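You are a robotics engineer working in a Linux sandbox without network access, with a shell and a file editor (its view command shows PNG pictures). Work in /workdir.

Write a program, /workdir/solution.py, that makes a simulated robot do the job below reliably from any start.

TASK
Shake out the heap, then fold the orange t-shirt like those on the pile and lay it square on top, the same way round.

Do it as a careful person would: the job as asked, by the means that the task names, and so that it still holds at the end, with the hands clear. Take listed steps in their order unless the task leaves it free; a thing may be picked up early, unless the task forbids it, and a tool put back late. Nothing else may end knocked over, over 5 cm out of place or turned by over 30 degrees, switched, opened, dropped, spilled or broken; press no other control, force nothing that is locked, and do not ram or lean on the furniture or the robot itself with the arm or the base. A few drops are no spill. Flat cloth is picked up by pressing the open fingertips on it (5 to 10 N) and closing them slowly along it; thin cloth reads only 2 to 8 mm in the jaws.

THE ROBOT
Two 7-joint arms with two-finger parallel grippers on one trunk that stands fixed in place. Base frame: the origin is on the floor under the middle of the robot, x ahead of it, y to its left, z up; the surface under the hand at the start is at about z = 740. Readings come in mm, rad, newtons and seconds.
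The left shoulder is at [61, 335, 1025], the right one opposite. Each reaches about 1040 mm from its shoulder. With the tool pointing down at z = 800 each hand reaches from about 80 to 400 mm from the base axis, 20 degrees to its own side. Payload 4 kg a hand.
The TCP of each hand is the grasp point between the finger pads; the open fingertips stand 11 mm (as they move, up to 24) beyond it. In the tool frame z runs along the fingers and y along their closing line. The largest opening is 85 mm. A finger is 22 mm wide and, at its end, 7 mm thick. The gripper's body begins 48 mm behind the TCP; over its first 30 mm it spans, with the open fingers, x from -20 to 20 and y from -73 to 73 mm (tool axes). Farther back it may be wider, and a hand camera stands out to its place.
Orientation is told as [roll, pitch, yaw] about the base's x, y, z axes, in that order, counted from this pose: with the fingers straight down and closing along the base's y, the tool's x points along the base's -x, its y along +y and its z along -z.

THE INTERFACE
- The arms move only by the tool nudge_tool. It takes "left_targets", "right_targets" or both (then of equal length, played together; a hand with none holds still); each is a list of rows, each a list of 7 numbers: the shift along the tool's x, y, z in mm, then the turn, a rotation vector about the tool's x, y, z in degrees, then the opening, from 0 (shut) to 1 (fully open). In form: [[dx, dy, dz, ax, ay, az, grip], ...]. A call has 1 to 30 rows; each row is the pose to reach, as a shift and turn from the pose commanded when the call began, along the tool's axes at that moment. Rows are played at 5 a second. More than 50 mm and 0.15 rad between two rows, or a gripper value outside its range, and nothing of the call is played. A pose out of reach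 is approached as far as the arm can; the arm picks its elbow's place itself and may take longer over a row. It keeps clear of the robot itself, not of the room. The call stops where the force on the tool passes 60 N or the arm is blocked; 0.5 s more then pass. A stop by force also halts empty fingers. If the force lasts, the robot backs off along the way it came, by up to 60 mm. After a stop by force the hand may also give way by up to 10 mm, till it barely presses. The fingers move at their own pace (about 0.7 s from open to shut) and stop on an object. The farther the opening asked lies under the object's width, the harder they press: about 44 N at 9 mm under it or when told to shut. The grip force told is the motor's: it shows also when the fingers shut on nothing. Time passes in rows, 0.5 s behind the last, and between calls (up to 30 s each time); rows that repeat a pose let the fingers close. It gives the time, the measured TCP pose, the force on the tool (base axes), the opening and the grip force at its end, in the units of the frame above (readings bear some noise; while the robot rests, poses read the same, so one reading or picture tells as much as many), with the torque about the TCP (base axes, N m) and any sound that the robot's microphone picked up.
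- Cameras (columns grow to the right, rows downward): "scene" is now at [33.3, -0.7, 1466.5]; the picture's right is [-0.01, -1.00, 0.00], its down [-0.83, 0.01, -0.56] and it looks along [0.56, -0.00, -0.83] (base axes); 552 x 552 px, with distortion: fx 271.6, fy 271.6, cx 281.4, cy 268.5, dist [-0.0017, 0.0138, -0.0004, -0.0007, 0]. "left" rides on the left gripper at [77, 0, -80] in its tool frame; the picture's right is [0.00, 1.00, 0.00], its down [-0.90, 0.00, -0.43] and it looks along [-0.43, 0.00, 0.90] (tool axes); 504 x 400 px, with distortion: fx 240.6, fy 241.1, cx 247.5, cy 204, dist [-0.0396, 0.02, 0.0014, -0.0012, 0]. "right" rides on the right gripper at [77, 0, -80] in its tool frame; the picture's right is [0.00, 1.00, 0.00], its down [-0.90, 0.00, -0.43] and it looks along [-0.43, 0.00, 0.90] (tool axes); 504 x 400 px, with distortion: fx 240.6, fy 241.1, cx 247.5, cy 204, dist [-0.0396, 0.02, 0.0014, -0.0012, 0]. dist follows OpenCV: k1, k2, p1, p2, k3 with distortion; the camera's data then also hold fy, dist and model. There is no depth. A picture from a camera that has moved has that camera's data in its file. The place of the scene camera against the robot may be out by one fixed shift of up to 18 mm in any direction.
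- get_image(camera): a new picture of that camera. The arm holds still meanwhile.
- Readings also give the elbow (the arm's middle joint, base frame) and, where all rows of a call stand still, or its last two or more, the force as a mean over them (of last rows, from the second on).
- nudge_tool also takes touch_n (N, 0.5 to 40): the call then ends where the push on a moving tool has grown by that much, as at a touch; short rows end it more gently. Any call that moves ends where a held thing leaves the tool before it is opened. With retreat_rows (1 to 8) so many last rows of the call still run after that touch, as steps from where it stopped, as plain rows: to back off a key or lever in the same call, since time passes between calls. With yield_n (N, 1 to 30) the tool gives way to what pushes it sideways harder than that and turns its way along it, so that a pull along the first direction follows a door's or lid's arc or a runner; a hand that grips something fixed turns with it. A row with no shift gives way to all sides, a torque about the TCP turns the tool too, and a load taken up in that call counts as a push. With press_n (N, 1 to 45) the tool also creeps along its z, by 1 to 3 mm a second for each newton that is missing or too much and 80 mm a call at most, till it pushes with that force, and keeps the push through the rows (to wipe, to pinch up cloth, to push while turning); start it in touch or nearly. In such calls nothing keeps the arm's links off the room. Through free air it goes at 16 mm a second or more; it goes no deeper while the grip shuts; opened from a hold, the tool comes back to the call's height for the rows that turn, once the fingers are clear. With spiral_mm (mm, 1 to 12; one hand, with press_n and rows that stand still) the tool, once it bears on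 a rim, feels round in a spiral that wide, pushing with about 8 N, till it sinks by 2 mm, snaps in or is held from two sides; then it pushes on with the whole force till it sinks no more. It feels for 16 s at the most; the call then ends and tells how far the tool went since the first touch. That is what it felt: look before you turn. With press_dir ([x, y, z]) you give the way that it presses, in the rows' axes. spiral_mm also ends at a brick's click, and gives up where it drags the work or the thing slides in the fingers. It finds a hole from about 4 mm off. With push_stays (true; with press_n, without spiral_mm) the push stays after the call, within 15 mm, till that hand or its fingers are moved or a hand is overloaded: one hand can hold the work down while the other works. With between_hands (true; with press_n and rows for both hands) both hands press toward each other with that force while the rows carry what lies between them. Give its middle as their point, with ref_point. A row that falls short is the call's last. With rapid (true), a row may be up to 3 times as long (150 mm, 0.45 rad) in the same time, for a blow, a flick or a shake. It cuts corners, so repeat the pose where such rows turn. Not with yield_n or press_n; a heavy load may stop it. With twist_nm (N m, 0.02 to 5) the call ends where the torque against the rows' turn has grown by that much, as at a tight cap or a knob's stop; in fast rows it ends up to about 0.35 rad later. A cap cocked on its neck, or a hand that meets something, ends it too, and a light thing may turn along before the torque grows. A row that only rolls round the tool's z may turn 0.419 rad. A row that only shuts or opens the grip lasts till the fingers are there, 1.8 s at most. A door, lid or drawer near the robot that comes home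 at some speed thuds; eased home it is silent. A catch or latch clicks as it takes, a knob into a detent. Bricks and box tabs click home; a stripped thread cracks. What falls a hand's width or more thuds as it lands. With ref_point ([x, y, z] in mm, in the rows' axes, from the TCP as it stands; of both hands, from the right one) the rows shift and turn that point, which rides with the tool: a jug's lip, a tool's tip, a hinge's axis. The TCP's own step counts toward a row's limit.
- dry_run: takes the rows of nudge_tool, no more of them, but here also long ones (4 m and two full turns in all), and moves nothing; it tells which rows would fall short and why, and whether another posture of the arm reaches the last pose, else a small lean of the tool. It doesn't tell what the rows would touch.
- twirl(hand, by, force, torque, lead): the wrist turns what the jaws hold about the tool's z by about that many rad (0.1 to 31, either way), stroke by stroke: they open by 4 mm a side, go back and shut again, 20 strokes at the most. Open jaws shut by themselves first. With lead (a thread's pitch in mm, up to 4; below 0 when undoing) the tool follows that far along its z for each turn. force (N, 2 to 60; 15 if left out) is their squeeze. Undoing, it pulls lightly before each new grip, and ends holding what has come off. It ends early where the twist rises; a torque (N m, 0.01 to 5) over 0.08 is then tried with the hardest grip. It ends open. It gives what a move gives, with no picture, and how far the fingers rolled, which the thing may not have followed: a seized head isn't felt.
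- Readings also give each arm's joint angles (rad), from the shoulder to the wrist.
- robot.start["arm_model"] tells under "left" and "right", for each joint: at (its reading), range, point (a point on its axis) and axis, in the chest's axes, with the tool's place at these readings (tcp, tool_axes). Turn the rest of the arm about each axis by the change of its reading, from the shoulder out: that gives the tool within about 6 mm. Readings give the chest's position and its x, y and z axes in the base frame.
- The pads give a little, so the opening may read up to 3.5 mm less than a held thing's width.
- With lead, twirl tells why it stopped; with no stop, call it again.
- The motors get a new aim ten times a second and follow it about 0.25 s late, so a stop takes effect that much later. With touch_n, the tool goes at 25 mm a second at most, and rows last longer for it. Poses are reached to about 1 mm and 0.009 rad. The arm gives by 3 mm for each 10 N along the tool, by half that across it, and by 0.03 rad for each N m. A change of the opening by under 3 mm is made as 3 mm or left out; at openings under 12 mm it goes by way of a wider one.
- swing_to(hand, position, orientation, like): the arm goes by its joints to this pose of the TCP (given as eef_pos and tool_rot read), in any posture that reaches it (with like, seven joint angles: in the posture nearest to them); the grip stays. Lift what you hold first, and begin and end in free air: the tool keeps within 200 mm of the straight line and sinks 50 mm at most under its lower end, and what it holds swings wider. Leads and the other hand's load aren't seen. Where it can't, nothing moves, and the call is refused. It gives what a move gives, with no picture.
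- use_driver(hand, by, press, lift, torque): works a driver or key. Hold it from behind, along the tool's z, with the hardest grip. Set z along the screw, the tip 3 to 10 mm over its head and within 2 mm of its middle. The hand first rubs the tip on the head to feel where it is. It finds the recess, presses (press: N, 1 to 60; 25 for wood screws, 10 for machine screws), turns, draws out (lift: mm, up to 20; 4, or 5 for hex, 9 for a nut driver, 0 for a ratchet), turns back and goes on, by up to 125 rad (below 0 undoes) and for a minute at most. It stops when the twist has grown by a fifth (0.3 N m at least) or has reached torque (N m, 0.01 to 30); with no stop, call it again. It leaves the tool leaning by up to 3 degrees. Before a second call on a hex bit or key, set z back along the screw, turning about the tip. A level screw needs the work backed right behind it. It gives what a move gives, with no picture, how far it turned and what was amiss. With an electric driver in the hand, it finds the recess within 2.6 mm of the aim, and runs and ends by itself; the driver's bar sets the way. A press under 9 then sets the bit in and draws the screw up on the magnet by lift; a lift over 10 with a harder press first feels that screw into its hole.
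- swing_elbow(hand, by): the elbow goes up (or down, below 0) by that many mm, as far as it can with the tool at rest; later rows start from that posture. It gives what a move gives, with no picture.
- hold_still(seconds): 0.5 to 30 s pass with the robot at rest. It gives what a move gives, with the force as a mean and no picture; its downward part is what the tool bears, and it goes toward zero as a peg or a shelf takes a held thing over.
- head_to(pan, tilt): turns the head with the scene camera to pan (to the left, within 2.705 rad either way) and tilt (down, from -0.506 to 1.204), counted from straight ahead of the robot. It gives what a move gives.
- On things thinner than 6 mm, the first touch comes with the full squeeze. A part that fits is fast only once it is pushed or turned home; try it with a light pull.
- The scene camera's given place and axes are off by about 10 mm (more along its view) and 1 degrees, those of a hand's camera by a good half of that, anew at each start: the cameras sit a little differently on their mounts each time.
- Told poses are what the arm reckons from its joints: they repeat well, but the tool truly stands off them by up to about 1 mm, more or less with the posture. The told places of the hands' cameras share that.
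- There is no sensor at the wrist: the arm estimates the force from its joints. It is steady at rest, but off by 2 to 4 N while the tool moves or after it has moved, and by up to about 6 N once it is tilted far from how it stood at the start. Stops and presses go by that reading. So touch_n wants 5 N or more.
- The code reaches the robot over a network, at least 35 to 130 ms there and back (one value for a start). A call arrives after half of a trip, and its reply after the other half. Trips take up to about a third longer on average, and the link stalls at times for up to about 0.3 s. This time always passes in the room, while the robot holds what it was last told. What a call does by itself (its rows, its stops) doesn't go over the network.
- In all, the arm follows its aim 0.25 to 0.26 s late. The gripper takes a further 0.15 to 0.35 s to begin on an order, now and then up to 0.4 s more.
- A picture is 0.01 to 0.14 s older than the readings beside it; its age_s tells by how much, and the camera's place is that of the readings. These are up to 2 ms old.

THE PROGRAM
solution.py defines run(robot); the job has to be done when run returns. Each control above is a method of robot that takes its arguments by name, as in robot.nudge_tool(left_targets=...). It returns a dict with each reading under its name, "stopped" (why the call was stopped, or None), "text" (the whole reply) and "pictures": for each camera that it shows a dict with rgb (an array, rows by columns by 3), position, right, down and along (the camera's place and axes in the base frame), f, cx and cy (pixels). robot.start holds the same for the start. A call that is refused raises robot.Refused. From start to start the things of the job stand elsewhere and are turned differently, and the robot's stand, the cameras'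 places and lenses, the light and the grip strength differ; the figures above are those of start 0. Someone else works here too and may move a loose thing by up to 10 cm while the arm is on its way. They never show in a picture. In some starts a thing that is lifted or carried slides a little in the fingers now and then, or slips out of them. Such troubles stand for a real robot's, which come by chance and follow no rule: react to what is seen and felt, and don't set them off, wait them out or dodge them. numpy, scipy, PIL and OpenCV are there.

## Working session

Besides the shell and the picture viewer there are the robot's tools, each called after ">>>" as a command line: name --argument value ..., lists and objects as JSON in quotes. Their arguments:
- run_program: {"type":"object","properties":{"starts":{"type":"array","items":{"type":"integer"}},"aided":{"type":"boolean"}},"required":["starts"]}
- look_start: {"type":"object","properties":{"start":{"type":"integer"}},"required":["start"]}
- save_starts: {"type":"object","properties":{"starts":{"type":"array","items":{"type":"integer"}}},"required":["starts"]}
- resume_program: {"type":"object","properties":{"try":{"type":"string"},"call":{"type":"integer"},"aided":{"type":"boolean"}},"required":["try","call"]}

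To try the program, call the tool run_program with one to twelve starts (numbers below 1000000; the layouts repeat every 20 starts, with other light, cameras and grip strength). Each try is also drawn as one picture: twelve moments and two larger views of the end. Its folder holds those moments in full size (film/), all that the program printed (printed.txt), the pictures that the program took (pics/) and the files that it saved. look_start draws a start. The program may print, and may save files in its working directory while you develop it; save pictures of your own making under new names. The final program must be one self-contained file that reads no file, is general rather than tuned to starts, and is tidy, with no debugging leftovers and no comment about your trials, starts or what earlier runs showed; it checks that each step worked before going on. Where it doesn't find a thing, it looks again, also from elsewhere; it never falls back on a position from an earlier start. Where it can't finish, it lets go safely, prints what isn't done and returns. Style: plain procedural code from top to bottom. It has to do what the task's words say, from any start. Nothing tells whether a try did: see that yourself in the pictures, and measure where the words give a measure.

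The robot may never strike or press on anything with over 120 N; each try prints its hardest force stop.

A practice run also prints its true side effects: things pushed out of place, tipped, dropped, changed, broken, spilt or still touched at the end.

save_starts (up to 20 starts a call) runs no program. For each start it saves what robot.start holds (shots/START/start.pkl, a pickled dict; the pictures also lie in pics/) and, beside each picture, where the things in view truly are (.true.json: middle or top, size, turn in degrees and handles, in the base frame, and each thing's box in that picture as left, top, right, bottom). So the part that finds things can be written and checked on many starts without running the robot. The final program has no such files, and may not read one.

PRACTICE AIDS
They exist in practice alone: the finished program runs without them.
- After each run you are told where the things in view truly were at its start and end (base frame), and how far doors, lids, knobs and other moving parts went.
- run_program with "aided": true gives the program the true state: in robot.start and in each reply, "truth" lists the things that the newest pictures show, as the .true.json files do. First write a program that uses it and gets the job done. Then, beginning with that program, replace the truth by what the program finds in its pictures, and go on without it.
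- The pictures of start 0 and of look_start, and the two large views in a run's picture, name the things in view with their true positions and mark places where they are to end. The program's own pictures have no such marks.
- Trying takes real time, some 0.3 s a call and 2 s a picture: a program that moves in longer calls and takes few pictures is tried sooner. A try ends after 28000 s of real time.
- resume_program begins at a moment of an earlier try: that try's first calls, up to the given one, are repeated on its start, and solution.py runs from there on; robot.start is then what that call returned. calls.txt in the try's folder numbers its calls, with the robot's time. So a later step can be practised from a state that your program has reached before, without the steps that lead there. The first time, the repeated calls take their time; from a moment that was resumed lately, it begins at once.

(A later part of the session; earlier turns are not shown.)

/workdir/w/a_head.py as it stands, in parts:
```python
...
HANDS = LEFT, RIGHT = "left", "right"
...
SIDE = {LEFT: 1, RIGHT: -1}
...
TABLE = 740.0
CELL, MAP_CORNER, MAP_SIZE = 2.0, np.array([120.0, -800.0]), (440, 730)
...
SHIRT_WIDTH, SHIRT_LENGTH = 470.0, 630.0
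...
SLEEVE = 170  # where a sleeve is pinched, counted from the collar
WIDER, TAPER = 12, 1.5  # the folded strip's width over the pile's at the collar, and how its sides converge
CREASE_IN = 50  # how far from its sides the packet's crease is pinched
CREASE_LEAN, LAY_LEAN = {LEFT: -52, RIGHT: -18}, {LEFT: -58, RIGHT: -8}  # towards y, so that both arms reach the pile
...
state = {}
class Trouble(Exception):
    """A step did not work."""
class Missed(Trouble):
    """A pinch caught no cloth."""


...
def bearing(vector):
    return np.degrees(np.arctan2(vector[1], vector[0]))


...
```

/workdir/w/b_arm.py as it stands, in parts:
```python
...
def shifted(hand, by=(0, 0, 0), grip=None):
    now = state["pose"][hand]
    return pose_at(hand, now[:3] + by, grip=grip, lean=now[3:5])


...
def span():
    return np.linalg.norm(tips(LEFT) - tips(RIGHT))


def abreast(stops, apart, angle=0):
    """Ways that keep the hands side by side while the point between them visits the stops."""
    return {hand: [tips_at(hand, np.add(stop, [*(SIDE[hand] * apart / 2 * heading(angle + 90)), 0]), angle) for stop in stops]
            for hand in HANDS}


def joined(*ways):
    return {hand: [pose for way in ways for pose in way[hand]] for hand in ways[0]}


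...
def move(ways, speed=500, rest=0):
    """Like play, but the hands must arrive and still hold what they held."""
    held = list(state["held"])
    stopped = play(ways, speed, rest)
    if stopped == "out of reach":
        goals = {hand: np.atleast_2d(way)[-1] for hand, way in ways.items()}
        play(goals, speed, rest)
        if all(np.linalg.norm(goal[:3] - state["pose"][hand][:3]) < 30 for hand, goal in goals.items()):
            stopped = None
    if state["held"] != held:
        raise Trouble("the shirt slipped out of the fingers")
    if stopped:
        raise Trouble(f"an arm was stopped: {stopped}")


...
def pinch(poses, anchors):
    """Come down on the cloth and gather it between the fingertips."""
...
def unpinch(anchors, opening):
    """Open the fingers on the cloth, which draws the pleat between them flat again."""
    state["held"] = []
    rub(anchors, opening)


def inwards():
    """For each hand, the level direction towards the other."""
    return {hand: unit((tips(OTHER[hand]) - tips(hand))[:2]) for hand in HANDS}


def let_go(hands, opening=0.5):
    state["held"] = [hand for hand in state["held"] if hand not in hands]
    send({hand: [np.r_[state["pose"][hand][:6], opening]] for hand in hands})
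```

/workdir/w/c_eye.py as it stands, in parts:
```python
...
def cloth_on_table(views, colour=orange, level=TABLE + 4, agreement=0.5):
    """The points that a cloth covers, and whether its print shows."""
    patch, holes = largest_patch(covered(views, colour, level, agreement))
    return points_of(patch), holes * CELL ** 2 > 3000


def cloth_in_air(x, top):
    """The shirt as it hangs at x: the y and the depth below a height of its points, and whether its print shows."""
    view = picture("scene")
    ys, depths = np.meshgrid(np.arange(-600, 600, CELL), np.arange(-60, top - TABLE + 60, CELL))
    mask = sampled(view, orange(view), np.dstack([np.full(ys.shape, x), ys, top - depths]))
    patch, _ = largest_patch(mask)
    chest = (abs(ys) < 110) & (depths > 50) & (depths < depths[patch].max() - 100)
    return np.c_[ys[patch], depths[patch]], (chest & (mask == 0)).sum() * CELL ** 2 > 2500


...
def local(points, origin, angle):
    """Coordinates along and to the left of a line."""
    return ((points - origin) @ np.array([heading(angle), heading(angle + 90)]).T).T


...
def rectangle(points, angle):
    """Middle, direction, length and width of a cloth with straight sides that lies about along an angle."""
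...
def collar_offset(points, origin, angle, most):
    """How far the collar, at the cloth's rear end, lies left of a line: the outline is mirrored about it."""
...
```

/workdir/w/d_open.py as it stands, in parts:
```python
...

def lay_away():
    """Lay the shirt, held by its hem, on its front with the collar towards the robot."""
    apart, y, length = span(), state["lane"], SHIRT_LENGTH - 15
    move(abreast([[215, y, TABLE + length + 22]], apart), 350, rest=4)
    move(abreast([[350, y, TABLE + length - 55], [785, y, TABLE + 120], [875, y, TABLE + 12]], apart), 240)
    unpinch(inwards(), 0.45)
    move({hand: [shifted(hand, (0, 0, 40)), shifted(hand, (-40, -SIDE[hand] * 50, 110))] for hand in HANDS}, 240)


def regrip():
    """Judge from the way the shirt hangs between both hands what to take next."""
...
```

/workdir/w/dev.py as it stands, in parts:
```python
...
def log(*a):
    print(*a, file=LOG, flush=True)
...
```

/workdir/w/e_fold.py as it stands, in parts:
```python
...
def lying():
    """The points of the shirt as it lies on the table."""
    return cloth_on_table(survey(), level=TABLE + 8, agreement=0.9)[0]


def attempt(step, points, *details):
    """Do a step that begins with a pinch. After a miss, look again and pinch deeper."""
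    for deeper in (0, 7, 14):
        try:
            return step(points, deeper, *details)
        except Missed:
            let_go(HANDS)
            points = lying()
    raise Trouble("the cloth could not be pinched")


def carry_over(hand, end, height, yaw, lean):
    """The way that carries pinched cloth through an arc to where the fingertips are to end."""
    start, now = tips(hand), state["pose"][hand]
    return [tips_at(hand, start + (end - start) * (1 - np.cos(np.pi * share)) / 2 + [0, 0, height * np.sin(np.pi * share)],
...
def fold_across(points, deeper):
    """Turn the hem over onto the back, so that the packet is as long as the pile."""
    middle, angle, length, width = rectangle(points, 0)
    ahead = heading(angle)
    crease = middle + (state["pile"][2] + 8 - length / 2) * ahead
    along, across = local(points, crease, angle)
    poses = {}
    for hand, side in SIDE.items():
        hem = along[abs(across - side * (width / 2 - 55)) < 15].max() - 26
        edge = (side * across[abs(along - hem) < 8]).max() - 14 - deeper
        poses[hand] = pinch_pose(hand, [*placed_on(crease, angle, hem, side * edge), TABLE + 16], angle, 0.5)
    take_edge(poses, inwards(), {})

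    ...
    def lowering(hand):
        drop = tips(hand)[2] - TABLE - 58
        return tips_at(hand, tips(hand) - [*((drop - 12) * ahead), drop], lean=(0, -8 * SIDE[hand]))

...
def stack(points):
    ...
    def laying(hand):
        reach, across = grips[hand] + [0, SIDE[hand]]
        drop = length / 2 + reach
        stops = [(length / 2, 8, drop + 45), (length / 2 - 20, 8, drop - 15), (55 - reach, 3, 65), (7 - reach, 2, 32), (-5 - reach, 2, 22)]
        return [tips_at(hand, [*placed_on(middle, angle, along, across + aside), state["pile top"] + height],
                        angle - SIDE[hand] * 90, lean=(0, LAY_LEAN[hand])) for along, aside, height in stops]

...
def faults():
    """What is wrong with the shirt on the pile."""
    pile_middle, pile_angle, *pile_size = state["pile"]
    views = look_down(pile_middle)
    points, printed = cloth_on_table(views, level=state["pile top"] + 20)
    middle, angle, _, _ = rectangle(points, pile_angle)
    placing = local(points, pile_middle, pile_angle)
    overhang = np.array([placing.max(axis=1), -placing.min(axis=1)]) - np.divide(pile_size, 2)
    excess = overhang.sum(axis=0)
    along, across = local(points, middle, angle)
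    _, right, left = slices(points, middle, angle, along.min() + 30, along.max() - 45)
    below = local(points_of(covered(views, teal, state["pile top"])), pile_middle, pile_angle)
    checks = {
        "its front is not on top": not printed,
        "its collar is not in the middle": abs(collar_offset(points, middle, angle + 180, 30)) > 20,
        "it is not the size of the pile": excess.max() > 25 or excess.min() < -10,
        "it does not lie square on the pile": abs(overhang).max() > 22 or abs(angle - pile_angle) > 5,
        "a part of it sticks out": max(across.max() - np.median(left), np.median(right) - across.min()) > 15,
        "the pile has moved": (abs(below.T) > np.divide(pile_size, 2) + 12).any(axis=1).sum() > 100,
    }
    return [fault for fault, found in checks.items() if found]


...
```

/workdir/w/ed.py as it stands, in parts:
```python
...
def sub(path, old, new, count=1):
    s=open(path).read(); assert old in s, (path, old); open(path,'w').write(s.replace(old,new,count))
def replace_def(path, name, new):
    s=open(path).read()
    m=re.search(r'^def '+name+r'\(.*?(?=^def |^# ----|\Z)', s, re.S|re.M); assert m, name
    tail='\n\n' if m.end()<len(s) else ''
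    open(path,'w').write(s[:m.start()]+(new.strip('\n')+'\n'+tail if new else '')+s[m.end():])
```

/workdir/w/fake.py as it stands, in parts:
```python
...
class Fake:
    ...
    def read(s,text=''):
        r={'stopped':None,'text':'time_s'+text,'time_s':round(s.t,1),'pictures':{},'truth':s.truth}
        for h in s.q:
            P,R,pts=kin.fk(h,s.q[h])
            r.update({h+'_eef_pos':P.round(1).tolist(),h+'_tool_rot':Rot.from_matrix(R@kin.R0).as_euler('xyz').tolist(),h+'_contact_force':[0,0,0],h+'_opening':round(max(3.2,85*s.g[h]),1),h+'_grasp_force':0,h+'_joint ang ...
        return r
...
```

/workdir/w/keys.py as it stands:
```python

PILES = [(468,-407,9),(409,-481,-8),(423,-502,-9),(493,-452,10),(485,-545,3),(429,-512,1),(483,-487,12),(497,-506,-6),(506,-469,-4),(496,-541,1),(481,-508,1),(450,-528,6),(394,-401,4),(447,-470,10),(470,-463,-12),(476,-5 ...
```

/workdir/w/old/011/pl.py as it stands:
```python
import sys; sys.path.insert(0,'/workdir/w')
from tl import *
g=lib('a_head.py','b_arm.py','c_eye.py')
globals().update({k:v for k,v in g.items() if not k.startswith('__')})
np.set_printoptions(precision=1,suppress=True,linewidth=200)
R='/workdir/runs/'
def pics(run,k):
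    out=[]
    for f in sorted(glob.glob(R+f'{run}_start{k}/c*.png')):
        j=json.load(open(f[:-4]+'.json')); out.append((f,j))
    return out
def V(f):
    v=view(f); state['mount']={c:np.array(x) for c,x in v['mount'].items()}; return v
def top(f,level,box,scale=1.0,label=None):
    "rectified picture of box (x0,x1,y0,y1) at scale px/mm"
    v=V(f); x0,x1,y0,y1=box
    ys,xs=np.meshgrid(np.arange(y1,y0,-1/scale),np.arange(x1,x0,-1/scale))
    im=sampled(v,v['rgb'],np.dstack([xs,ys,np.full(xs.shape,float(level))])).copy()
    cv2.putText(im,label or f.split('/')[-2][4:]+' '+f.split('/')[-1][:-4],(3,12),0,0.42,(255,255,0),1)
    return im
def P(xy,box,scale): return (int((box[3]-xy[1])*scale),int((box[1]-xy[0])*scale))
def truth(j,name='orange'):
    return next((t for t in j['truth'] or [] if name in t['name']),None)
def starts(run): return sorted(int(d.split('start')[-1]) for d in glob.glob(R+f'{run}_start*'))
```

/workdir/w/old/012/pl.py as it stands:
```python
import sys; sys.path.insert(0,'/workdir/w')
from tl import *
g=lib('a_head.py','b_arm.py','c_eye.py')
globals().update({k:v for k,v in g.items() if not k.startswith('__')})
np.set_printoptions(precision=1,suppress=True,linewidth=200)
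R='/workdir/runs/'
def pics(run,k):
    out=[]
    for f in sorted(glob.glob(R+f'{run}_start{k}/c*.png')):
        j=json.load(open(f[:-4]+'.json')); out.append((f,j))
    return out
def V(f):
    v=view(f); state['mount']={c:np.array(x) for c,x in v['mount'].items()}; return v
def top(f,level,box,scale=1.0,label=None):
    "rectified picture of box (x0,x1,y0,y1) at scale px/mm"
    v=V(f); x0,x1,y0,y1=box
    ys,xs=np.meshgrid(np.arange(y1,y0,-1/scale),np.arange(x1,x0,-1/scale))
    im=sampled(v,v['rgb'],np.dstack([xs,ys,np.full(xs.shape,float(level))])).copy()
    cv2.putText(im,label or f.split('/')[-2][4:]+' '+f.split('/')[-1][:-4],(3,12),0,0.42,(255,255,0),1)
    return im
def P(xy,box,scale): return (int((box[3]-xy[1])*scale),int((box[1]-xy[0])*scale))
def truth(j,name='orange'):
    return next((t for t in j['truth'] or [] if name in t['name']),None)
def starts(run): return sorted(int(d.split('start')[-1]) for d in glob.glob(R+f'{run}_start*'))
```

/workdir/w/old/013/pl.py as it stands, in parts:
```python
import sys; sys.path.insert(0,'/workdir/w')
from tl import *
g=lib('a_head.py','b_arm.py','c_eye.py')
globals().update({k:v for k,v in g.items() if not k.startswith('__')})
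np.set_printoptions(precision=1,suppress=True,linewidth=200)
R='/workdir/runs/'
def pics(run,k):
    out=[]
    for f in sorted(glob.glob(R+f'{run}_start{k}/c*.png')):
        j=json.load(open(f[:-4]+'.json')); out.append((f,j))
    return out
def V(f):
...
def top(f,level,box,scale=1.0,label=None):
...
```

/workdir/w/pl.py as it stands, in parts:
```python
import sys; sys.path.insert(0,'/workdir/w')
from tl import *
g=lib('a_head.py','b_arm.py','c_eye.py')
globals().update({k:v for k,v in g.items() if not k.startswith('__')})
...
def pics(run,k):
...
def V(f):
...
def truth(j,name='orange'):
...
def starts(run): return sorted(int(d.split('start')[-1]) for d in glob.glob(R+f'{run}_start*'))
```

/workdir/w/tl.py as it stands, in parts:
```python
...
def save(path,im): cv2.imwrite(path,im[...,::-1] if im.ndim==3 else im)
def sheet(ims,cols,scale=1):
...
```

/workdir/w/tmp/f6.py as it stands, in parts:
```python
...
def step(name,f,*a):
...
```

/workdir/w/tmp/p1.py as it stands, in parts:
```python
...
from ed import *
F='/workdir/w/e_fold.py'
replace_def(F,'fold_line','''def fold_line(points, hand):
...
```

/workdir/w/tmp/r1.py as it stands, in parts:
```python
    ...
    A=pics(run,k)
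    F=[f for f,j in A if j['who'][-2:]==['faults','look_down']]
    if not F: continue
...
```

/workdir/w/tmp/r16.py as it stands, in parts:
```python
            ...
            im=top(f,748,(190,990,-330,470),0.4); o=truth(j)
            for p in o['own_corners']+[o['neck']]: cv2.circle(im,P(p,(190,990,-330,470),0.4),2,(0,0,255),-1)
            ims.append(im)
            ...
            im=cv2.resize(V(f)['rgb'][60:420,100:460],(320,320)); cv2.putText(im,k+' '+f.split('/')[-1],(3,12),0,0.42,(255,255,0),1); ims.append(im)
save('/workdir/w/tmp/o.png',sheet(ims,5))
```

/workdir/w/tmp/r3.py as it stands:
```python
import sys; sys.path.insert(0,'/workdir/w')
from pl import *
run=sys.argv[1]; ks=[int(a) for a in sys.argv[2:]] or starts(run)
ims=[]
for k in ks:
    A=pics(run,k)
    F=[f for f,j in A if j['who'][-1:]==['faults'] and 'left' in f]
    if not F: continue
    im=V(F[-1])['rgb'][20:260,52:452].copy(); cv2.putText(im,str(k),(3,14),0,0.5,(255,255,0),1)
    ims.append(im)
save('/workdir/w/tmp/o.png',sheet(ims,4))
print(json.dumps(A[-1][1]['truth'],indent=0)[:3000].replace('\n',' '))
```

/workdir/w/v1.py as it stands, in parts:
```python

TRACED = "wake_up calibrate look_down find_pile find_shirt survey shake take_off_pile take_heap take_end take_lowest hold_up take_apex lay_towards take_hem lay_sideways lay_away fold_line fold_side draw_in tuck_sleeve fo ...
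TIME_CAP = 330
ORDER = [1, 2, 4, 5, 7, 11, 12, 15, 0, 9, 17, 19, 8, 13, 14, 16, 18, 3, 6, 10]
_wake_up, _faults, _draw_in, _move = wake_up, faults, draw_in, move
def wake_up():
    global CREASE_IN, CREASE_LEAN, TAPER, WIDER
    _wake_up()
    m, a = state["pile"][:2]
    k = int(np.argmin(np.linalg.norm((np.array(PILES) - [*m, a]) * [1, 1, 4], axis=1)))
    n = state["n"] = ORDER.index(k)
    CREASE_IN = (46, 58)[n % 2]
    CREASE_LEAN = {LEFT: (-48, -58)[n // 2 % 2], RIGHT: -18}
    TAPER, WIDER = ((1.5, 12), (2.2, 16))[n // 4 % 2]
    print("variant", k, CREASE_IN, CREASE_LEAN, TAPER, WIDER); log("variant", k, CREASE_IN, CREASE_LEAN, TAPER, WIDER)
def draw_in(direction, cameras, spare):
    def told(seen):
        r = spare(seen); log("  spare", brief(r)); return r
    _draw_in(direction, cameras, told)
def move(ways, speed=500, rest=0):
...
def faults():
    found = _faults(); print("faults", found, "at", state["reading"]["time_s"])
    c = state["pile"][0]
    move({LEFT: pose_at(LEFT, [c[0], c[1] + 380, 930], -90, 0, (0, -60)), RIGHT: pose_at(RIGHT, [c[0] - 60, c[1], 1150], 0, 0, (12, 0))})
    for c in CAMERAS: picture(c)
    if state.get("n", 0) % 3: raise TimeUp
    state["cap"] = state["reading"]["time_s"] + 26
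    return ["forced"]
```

```bash
cd /workdir/w; cat > tmp/r7.py <<'E'
import sys,re; sys.path.insert(0,'/workdir/w')
from pl import *
run=sys.argv[1]; ks=[int(a) for a in sys.argv[2:]] or starts(run)
for k in ks:
    A=pics(run,k)
    E=[i for i,(f,j) in enumerate(A) if 'stack' in j['who']]
    if not E: continue
    S=[(f,j) for f,j in A[:E[0]] if j['who'][-1:]==['survey']]
    t=[truth(jj,'teal') for _,jj in A if truth(jj,'teal')][-1]; c=np.array(t['centre'][:2]); pa=t['yaw']+90
    st=cloth_on_table([V(f) for f,j in S[-6:-3]],level=748,agreement=0.9)[0]; m0,a0,l0,w0=rectangle(st,0)
    pk=cloth_on_table([V(f) for f,j in S[-3:]],level=748,agreement=0.9)[0]; m1,a1,l1,w1=rectangle(pk,0)
    def row(o,m,a): return str([int(local(np.array(p[:2]),m,a)[1]) for p in o['own_corners'][:2]+[o['neck']]]).replace(' ','')
    out=f"{k:2d} strip {row(truth(S[-4][1]),m0,a0)} packet {row(truth(S[-1][1]),m1,a1)} da {a1-a0:.1f}"
    for f,j in A:
        if j['who'][-1:]==['stack']:
            T=np.array([j['tips'][h] for h in HANDS]); a=bearing(T[0]-T[1])-90
            if T[0,1]>0: out+=' hang '+row(truth(j),T.mean(0)[:2],a1)+f' dz {T[0,2]-T[1,2]:.0f}'
            elif T[0,2]>900: out+=' over '+row(truth(j),T.mean(0)[:2],pa)+f" mid {local(T.mean(0)[:2],c,pa).round()} neck {local(np.array(truth(j)['neck'][:2]),c,pa).round()} z {truth(j)['neck'][2]}"
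        if j['who'][-2:]==['faults','look_down']: out+=' LAID '+row(truth(j),c,pa)
    print(out)
E
python3 tmp/r7.py 013; cat > tmp/r18.py <<'E'
import sys; sys.path.insert(0,'/workdir/w')
from pl import *
ims=[]
run=sys.argv[1]
for k in sys.argv[2:]:
    A=pics(run,k)
    for f,j in A:
        if j['who'][-1:]==['stack']:
            im=V(f)['rgb']; im=im[130:430,130:430] if j['tips']['left'][1]>0 else im[130:430,252:552]
            im=cv2.resize(im,(400,400),interpolation=cv2.INTER_CUBIC); cv2.putText(im,k+' '+f.split('/')[-1],(3,12),0,0.42,(255,255,0),1); ims.append(im)
save('/workdir/w/tmp/o.png',sheet(ims,4))
E
python3 tmp/r18.py 013 40 41 42 51 55 57
```

```text
40 strip [39,-40,4] packet [49,-35,3] da -0.7 hang [104,-56,6] dz 4 over [90,-63,-2] mid [161.  -0.] neck [197.  -3.] z 804.0 LAID [85,-75,-11]
41 strip [48,-40,3] packet [51,-29,0] da -1.6 hang [111,-57,13] dz -8 over [80,-64,17] mid [166.  -4.] neck [218.  14.] z 810.0 LAID [95,-83,-3]
42 strip [50,-31,0] packet [48,-38,-7] da -2.2 hang [115,-73,5] dz -16 over [59,-74,0] mid [165.  -3.] neck [204.  -4.] z 815.0 LAID [56,-96,-3]
45 strip [60,-12,5] packet [33,-23,4] da -0.6 hang [133,-67,-1] dz -4 over [97,-88,-22] mid [175.  -2.] neck [183. -24.] z 831.0 LAID [120,-92,-7]
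49 strip [39,-40,-1] packet [48,-51,-5] da -1.5 hang [67,-68,-14] dz -10 over [32,-86,-2] mid [171.  -3.] neck [178.  -5.] z 824.0 LAID [32,-100,-8]
51 strip [23,-34,-4] packet [31,-38,-9] da -1.2 hang [63,-42,-6] dz 5 over [27,-62,-6] mid [166.   1.] neck [204.  -5.] z 819.0 LAID [34,-69,-16]
55 strip [34,-43,0] packet [11,-62,-8] da -3.1 hang [86,-77,1] dz -5 over [40,-101,-15] mid [167.  -4.] neck [164. -20.] z 817.0 LAID [41,-128,-14]
57 strip [31,-30,-1] packet [55,-37,-6] da -1.2 hang [60,-76,-7] dz -13 over [45,-80,-9] mid [168.  -4.] neck [191. -13.] z 806.0 LAID [54,-89,-23]
59 strip [68,-56,2] packet [74,-19,-1] da -1.9 hang [85,-60,-1] dz 1 over [88,-81,-1] mid [168.  -2.] neck [170.  -4.] z 806.0 LAID [84,-83,-6]
```

View /workdir/w/tmp/o.png

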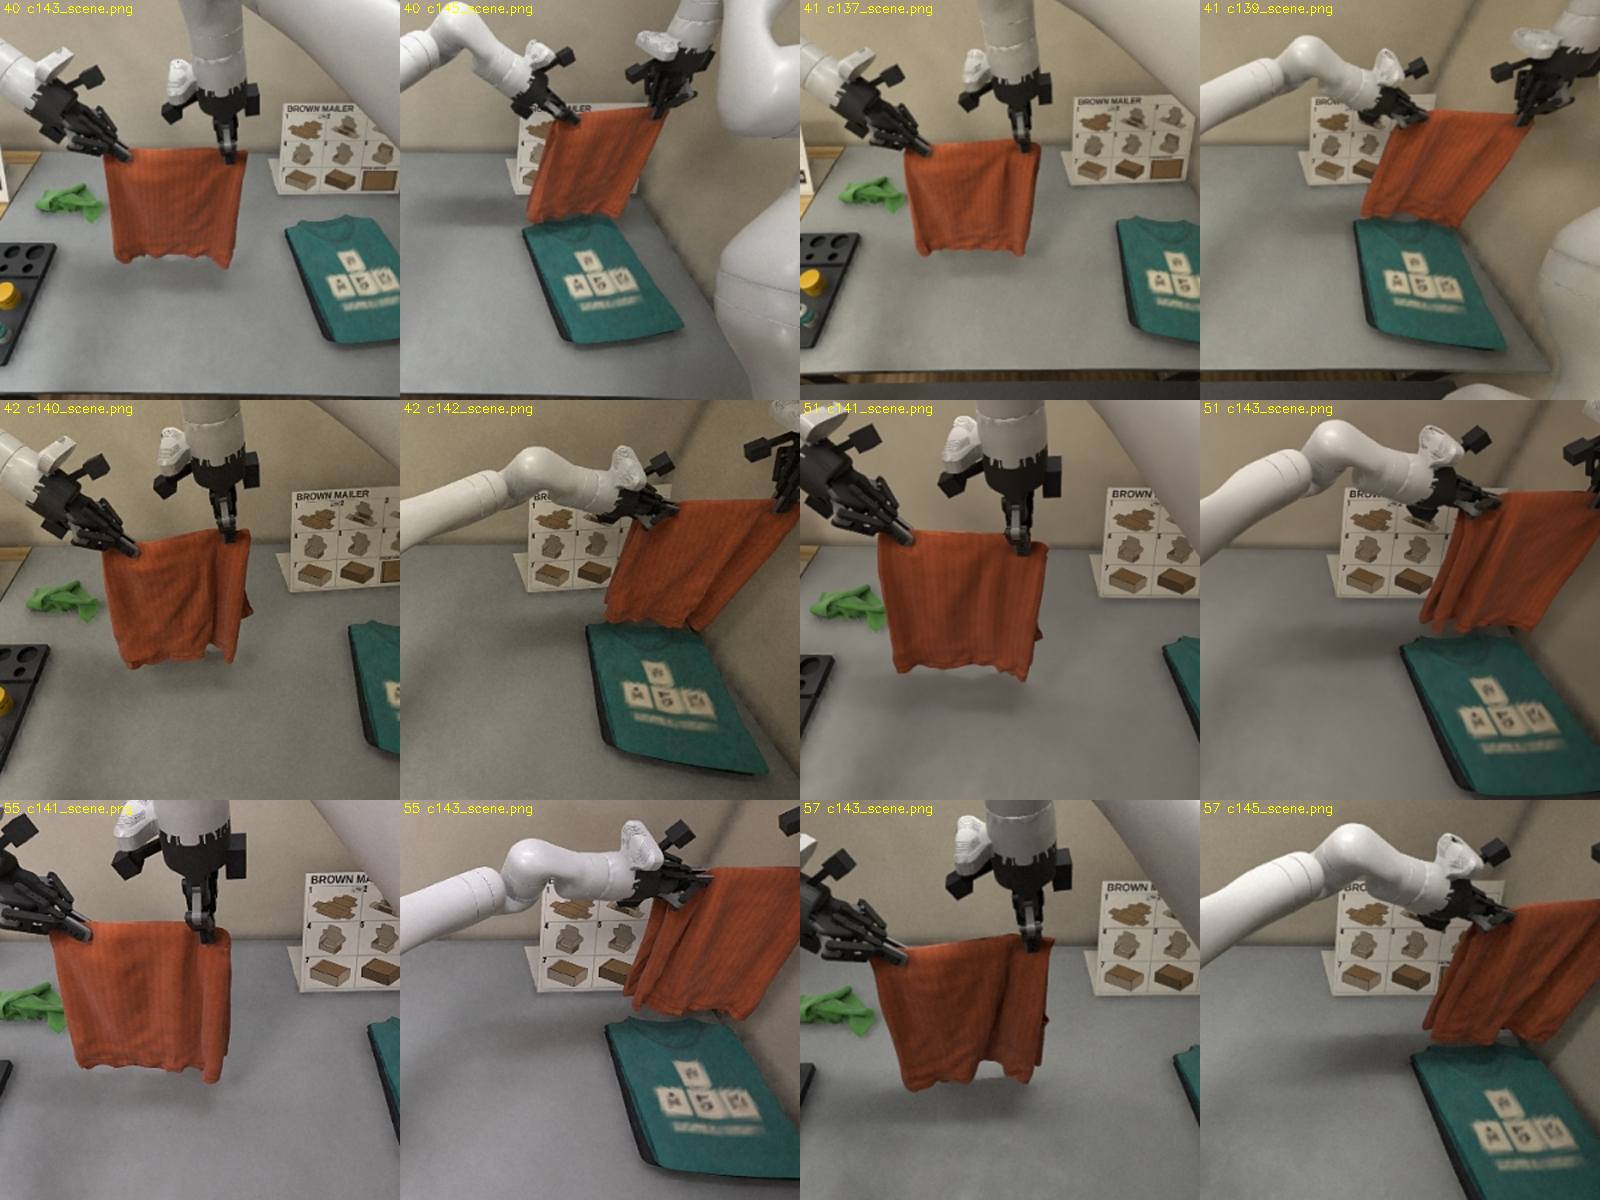

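```bash
cd /workdir/w; python3 tmp/r3.py 013 | cut -c1-2500
```

```text
[ { "name": "orange t-shirt", "centre": [ 467.0, -434.0, 793.0 ], "corners": [ [ 285.0, -362.0, 812.0 ], [ 364.0, -600.0, 800.0 ], [ 675.0, -497.0, 787.0 ], [ 584.0, -258.0, 777.0 ] ], "top_z": 823.0, "own_corners": [ [ 551.0, -319.0, 790.0 ], [ 599.0, -480.0, 807.0 ], [ 558.0, -511.0, 808.0 ], [ 525.0, -331.0, 803.0 ] ], "lies_open": 0.28, "neck": [ 646.0, -382.0, 781.0 ] }, { "name": "folded teal t-shirt", "centre": [ 484.0, -431.0, 769.0 ], "size": [ 286.0, 372.0, 20.0 ], "yaw": -71.0, "tilt": 0, "foot_top_z": [ 760.0, 779.0 ] }, { "name": "folded black t-shirt", "centre": [ 495.0, -424.0, 749.0 ], "size": [ 286.0, 372.0, 20.0 ], "yaw": -74.0, "tilt": 0, "foot_top_z": [ 736.0, 762.0 ] } ]
```

View /workdir/w/tmp/o.png

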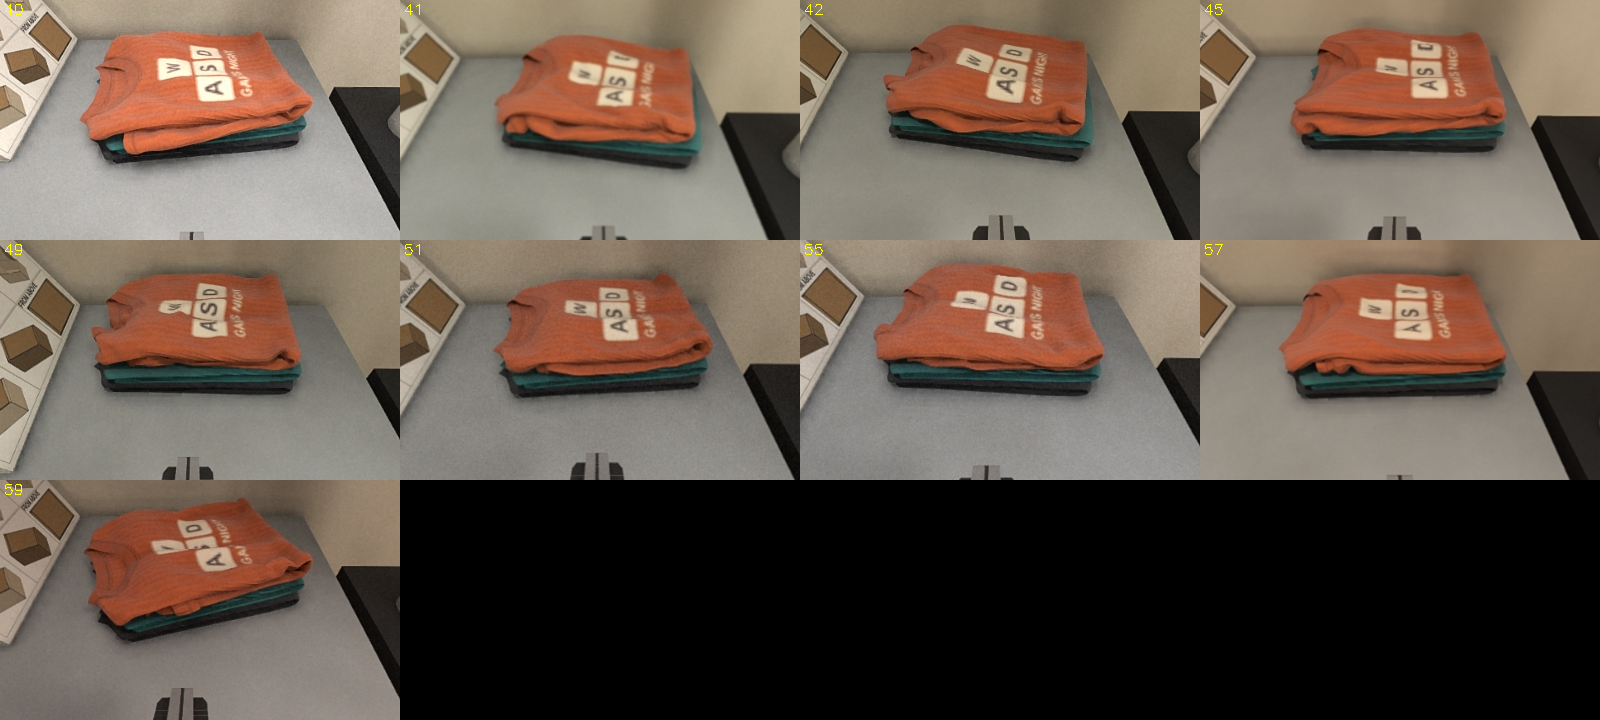

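View /workdir/runs/013_start59/film.png

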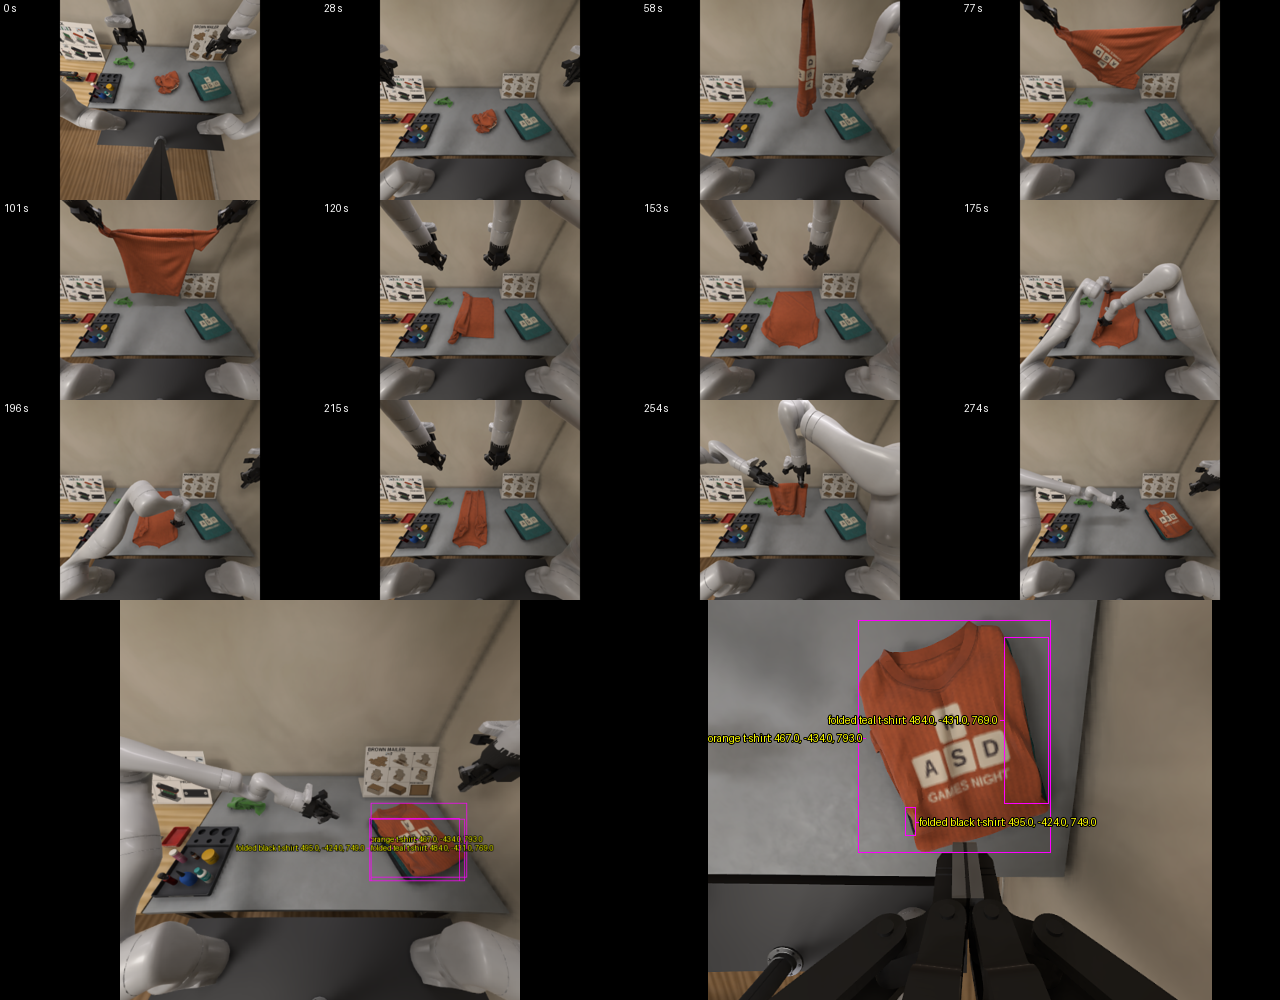

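```bash
cd /workdir/w; python3 - <<'E'
from ed import *
sub('c_eye.py','(chest & (mask == 0)).sum() * CELL ** 2 > 2500','(chest & (mask == 0)).sum() * CELL ** 2 > 600')
sub('a_head.py','''"""A pinch caught no cloth."""''','''"""A pinch caught no cloth, or lost it."""''')
sub('a_head.py','WIDER, TAPER = 12, 1.5 ','WIDER, TAPER = 14, 2.0 ')
sub('a_head.py','CREASE_IN = 50 ','CREASE_IN = 58 ')
sub('b_arm.py','raise Trouble("the shirt slipped out of the fingers")','raise Missed("the shirt slipped out of the fingers")')
sub('d_open.py','raise Trouble("the shirt slipped out of the fingers")','raise Missed("the shirt slipped out of the fingers")')
replace_def('d_open.py','lay_away','''
def lay_away():
    """Lay the shirt, held by its hem, on its front with the collar towards the robot. The hem ends slack."""
    apart, y, length = span(), state["lane"], SHIRT_LENGTH - 15
    move(abreast([[215, y, TABLE + length + 22]], apart), 350, rest=4)
    move(joined(abreast([[350, y, TABLE + length - 55], [785, y, TABLE + 120]], apart),
                abreast([[875, y, TABLE + 12]], apart - SLACK)), 240)
    unpinch(inwards(), 0.45)
    move({hand: [shifted(hand, (0, 0, 40)), shifted(hand, (-40, -SIDE[hand] * 50, 110))] for hand in HANDS}, 240)
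''')
replace_def('e_fold.py','attempt','''
def attempt(step, points, *details):
    """Do a step that begins with a pinch. After a miss that leaves the cloth in shape, pinch deeper."""
    for deeper in (0, 7, 14):
        try:
            return step(points, deeper, *details)
        except Missed as miss:
            print("While folding:", miss)
            let_go(HANDS)
            area, points = len(points), lying()
            if abs(len(points) / area - 1) > 0.06:
                raise Trouble("the cloth fell out of shape")
    raise Trouble("the cloth could not be pinched")
''')
sub('e_fold.py','(state["pile"][2] + 8 - length / 2)','(state["pile"][2] + LONGER - length / 2)')
sub('e_fold.py','[*((drop - 12) * ahead), drop]','[*(BACK * drop * ahead), drop]')
sub('e_fold.py','(length / 2, 8, drop + 45), (length / 2 - 20, 8, drop - 15), (55 - reach, 3, 65)','(length / 2, 12, drop + 45), (length / 2 - 20, 12, drop - 15), (55 - reach, 4, 65)')
sub('e_fold.py','"its collar is not in the middle": abs(collar_offset(points, middle, angle + 180, 30)) > 20','"its collar is not in the middle": abs(collar_offset(points, middle, angle + 180, 34)) > 24')
sub('e_fold.py','excess.min() < -10','excess.min() < -6')
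sub('v1.py','global CREASE_IN, CREASE_LEAN, TAPER, WIDER','global CREASE_IN, SLACK, BACK, LONGER')
s=open('v1.py').read()
a=s.index('    CREASE_IN = (46'); b=s.index('def draw_in')
s=s[:a]+'''    CREASE_IN = (58, 68)[n % 2]
    SLACK = (20, 32)[n // 2 % 2]
    BACK, LONGER = ((0.35, 0), (0.5, 2), (0.65, 10))[n % 3]
    print("variant", k, CREASE_IN, SLACK, BACK, LONGER); log("variant", k, CREASE_IN, SLACK, BACK, LONGER)
'''+s[b:]
a=s.index('    if state.get("n", 0) % 3')
s=s[:a]+'    raise TimeUp\n'
s=s.replace('TIME_CAP = 330','TIME_CAP = 305\nSLACK, BACK, LONGER = 20, 0.5, 0')
s=s.replace('ORDER = [1, 2, 4, 5, 7, 11, 12, 15, 0, 9, 17, 19, 8, 13, 14, 16, 18, 3, 6, 10]','ORDER = [4, 7, 12, 8, 13, 14, 16, 18, 3, 6, 10, 5, 1, 2, 11, 15, 0, 9, 17, 19]')
open('v1.py','w').write(s)
E
./mk a_head.py b_arm.py c_eye.py d_open.py e_fold.py keys.py v1.py dev.py; python3 tmp/f7.py 013 59; grep -c . tmp/log.txt; grep -E "!!|TROUBLE" tmp/log.txt | cut -c1-200; python3 - <<'E'
import sys,os; sys.path.insert(0,'/workdir/w'); os.chdir('/workdir/w/tmp')
import numpy as np
from fake import Fake
G={}; exec(open('/workdir/solution.py').read(),G); state=G['state']
r=Fake(0); state.update(robot=G['Spy'](r),reading=r.start,pose={},held=[],lane=70)
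for h in G['HANDS']: state['pose'][h]=np.r_[G['measured'](h),1]
G['swing']('left',G['pose_at']('left',[430,400,1220],0)); G['swing']('right',G['pose_at']('right',[430,-300,1220],0))
G['move'](G['abreast']([[660,0,1410]],460)); G['lay_away']()
print(open('log.txt').read())
E
```

```text
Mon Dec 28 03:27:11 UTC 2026
[]
IndexError('list index out of range')
125
#1 [7|0]  |l [430, 400, 1220, 1, 0, 0] F[0, 0, 0] o85.0 g0 |r [415, -198, 1098, 0, 0, 180] F[0, 0, 0] o85.0 g0 swing_to J[-0.2,0.2,0.0] [-0.5,0.3,-1.1]
#2 [14|0]  |l [430, 400, 1220, 1, 0, 0] F[0, 0, 0] o85.0 g0 |r [430, -300, 1220, 1, 0, 360] F[0, 0, 0] o85.0 g0 swing_to J[-0.2,0.2,0.0] [0.1,0.2,0.0]
#3 [15.5|0]  |l [659, 232, 1432, 47, -8, 0] F[0, 0, 0] o85.0 g0 |r [659, -232, 1432, 47, 8, 0] F[0, 0, 0] o85.0 g0 rows 4 J[0.1,0.4,-0.0] [0.2,0.4,0.0]
#4 [18.4|0] lay_away |l [218, 302, 1398, 35, -8, 0] F[0, 0, 0] o85.0 g0 |r [222, -165, 1408, 20, 23, 0] F[0, 0, 0] o85.0 g0 rows 11 J[0.0,-0.5,0.0] [0.2,-0.3,-0.1]
#5 [23.3|0] lay_away |l [881, 290, 767, 21, -1, 0] F[0, 0, 0] o85.0 g0 |r [880, -151, 771, 24, 6, 0] F[0, 0, 0] o85.0 g0 rows 21 J[0.0,1.3,0.0] [0.2,1.3,-0.1]
#6 [26.0|0] unpinch<lay_away |l [881, 267, 767, 21, -1, 0] F[0, 0, 0] o38.2 g0 |r [880, -128, 771, 24, 6, 0] F[0, 0, 0] o38.2 g0 rows 10 J[0.1,1.3,0.0] [0.2,1.3,-0.1]
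#7 [27.5|0] lay_away |l [841, 217, 877, 21, -1, 0] F[0, 0, 0] o38.2 g0 |r [840, -78, 881, 24, 6, 0] F[0, 0, 0] o38.2 g0 rows 4 J[0.2,1.1,0.0] [0.3,1.1,-0.1]
```

```bash
cd /workdir/w; mkdir -p old/014; cp *.py old/014/
```

```text
(no output)
```

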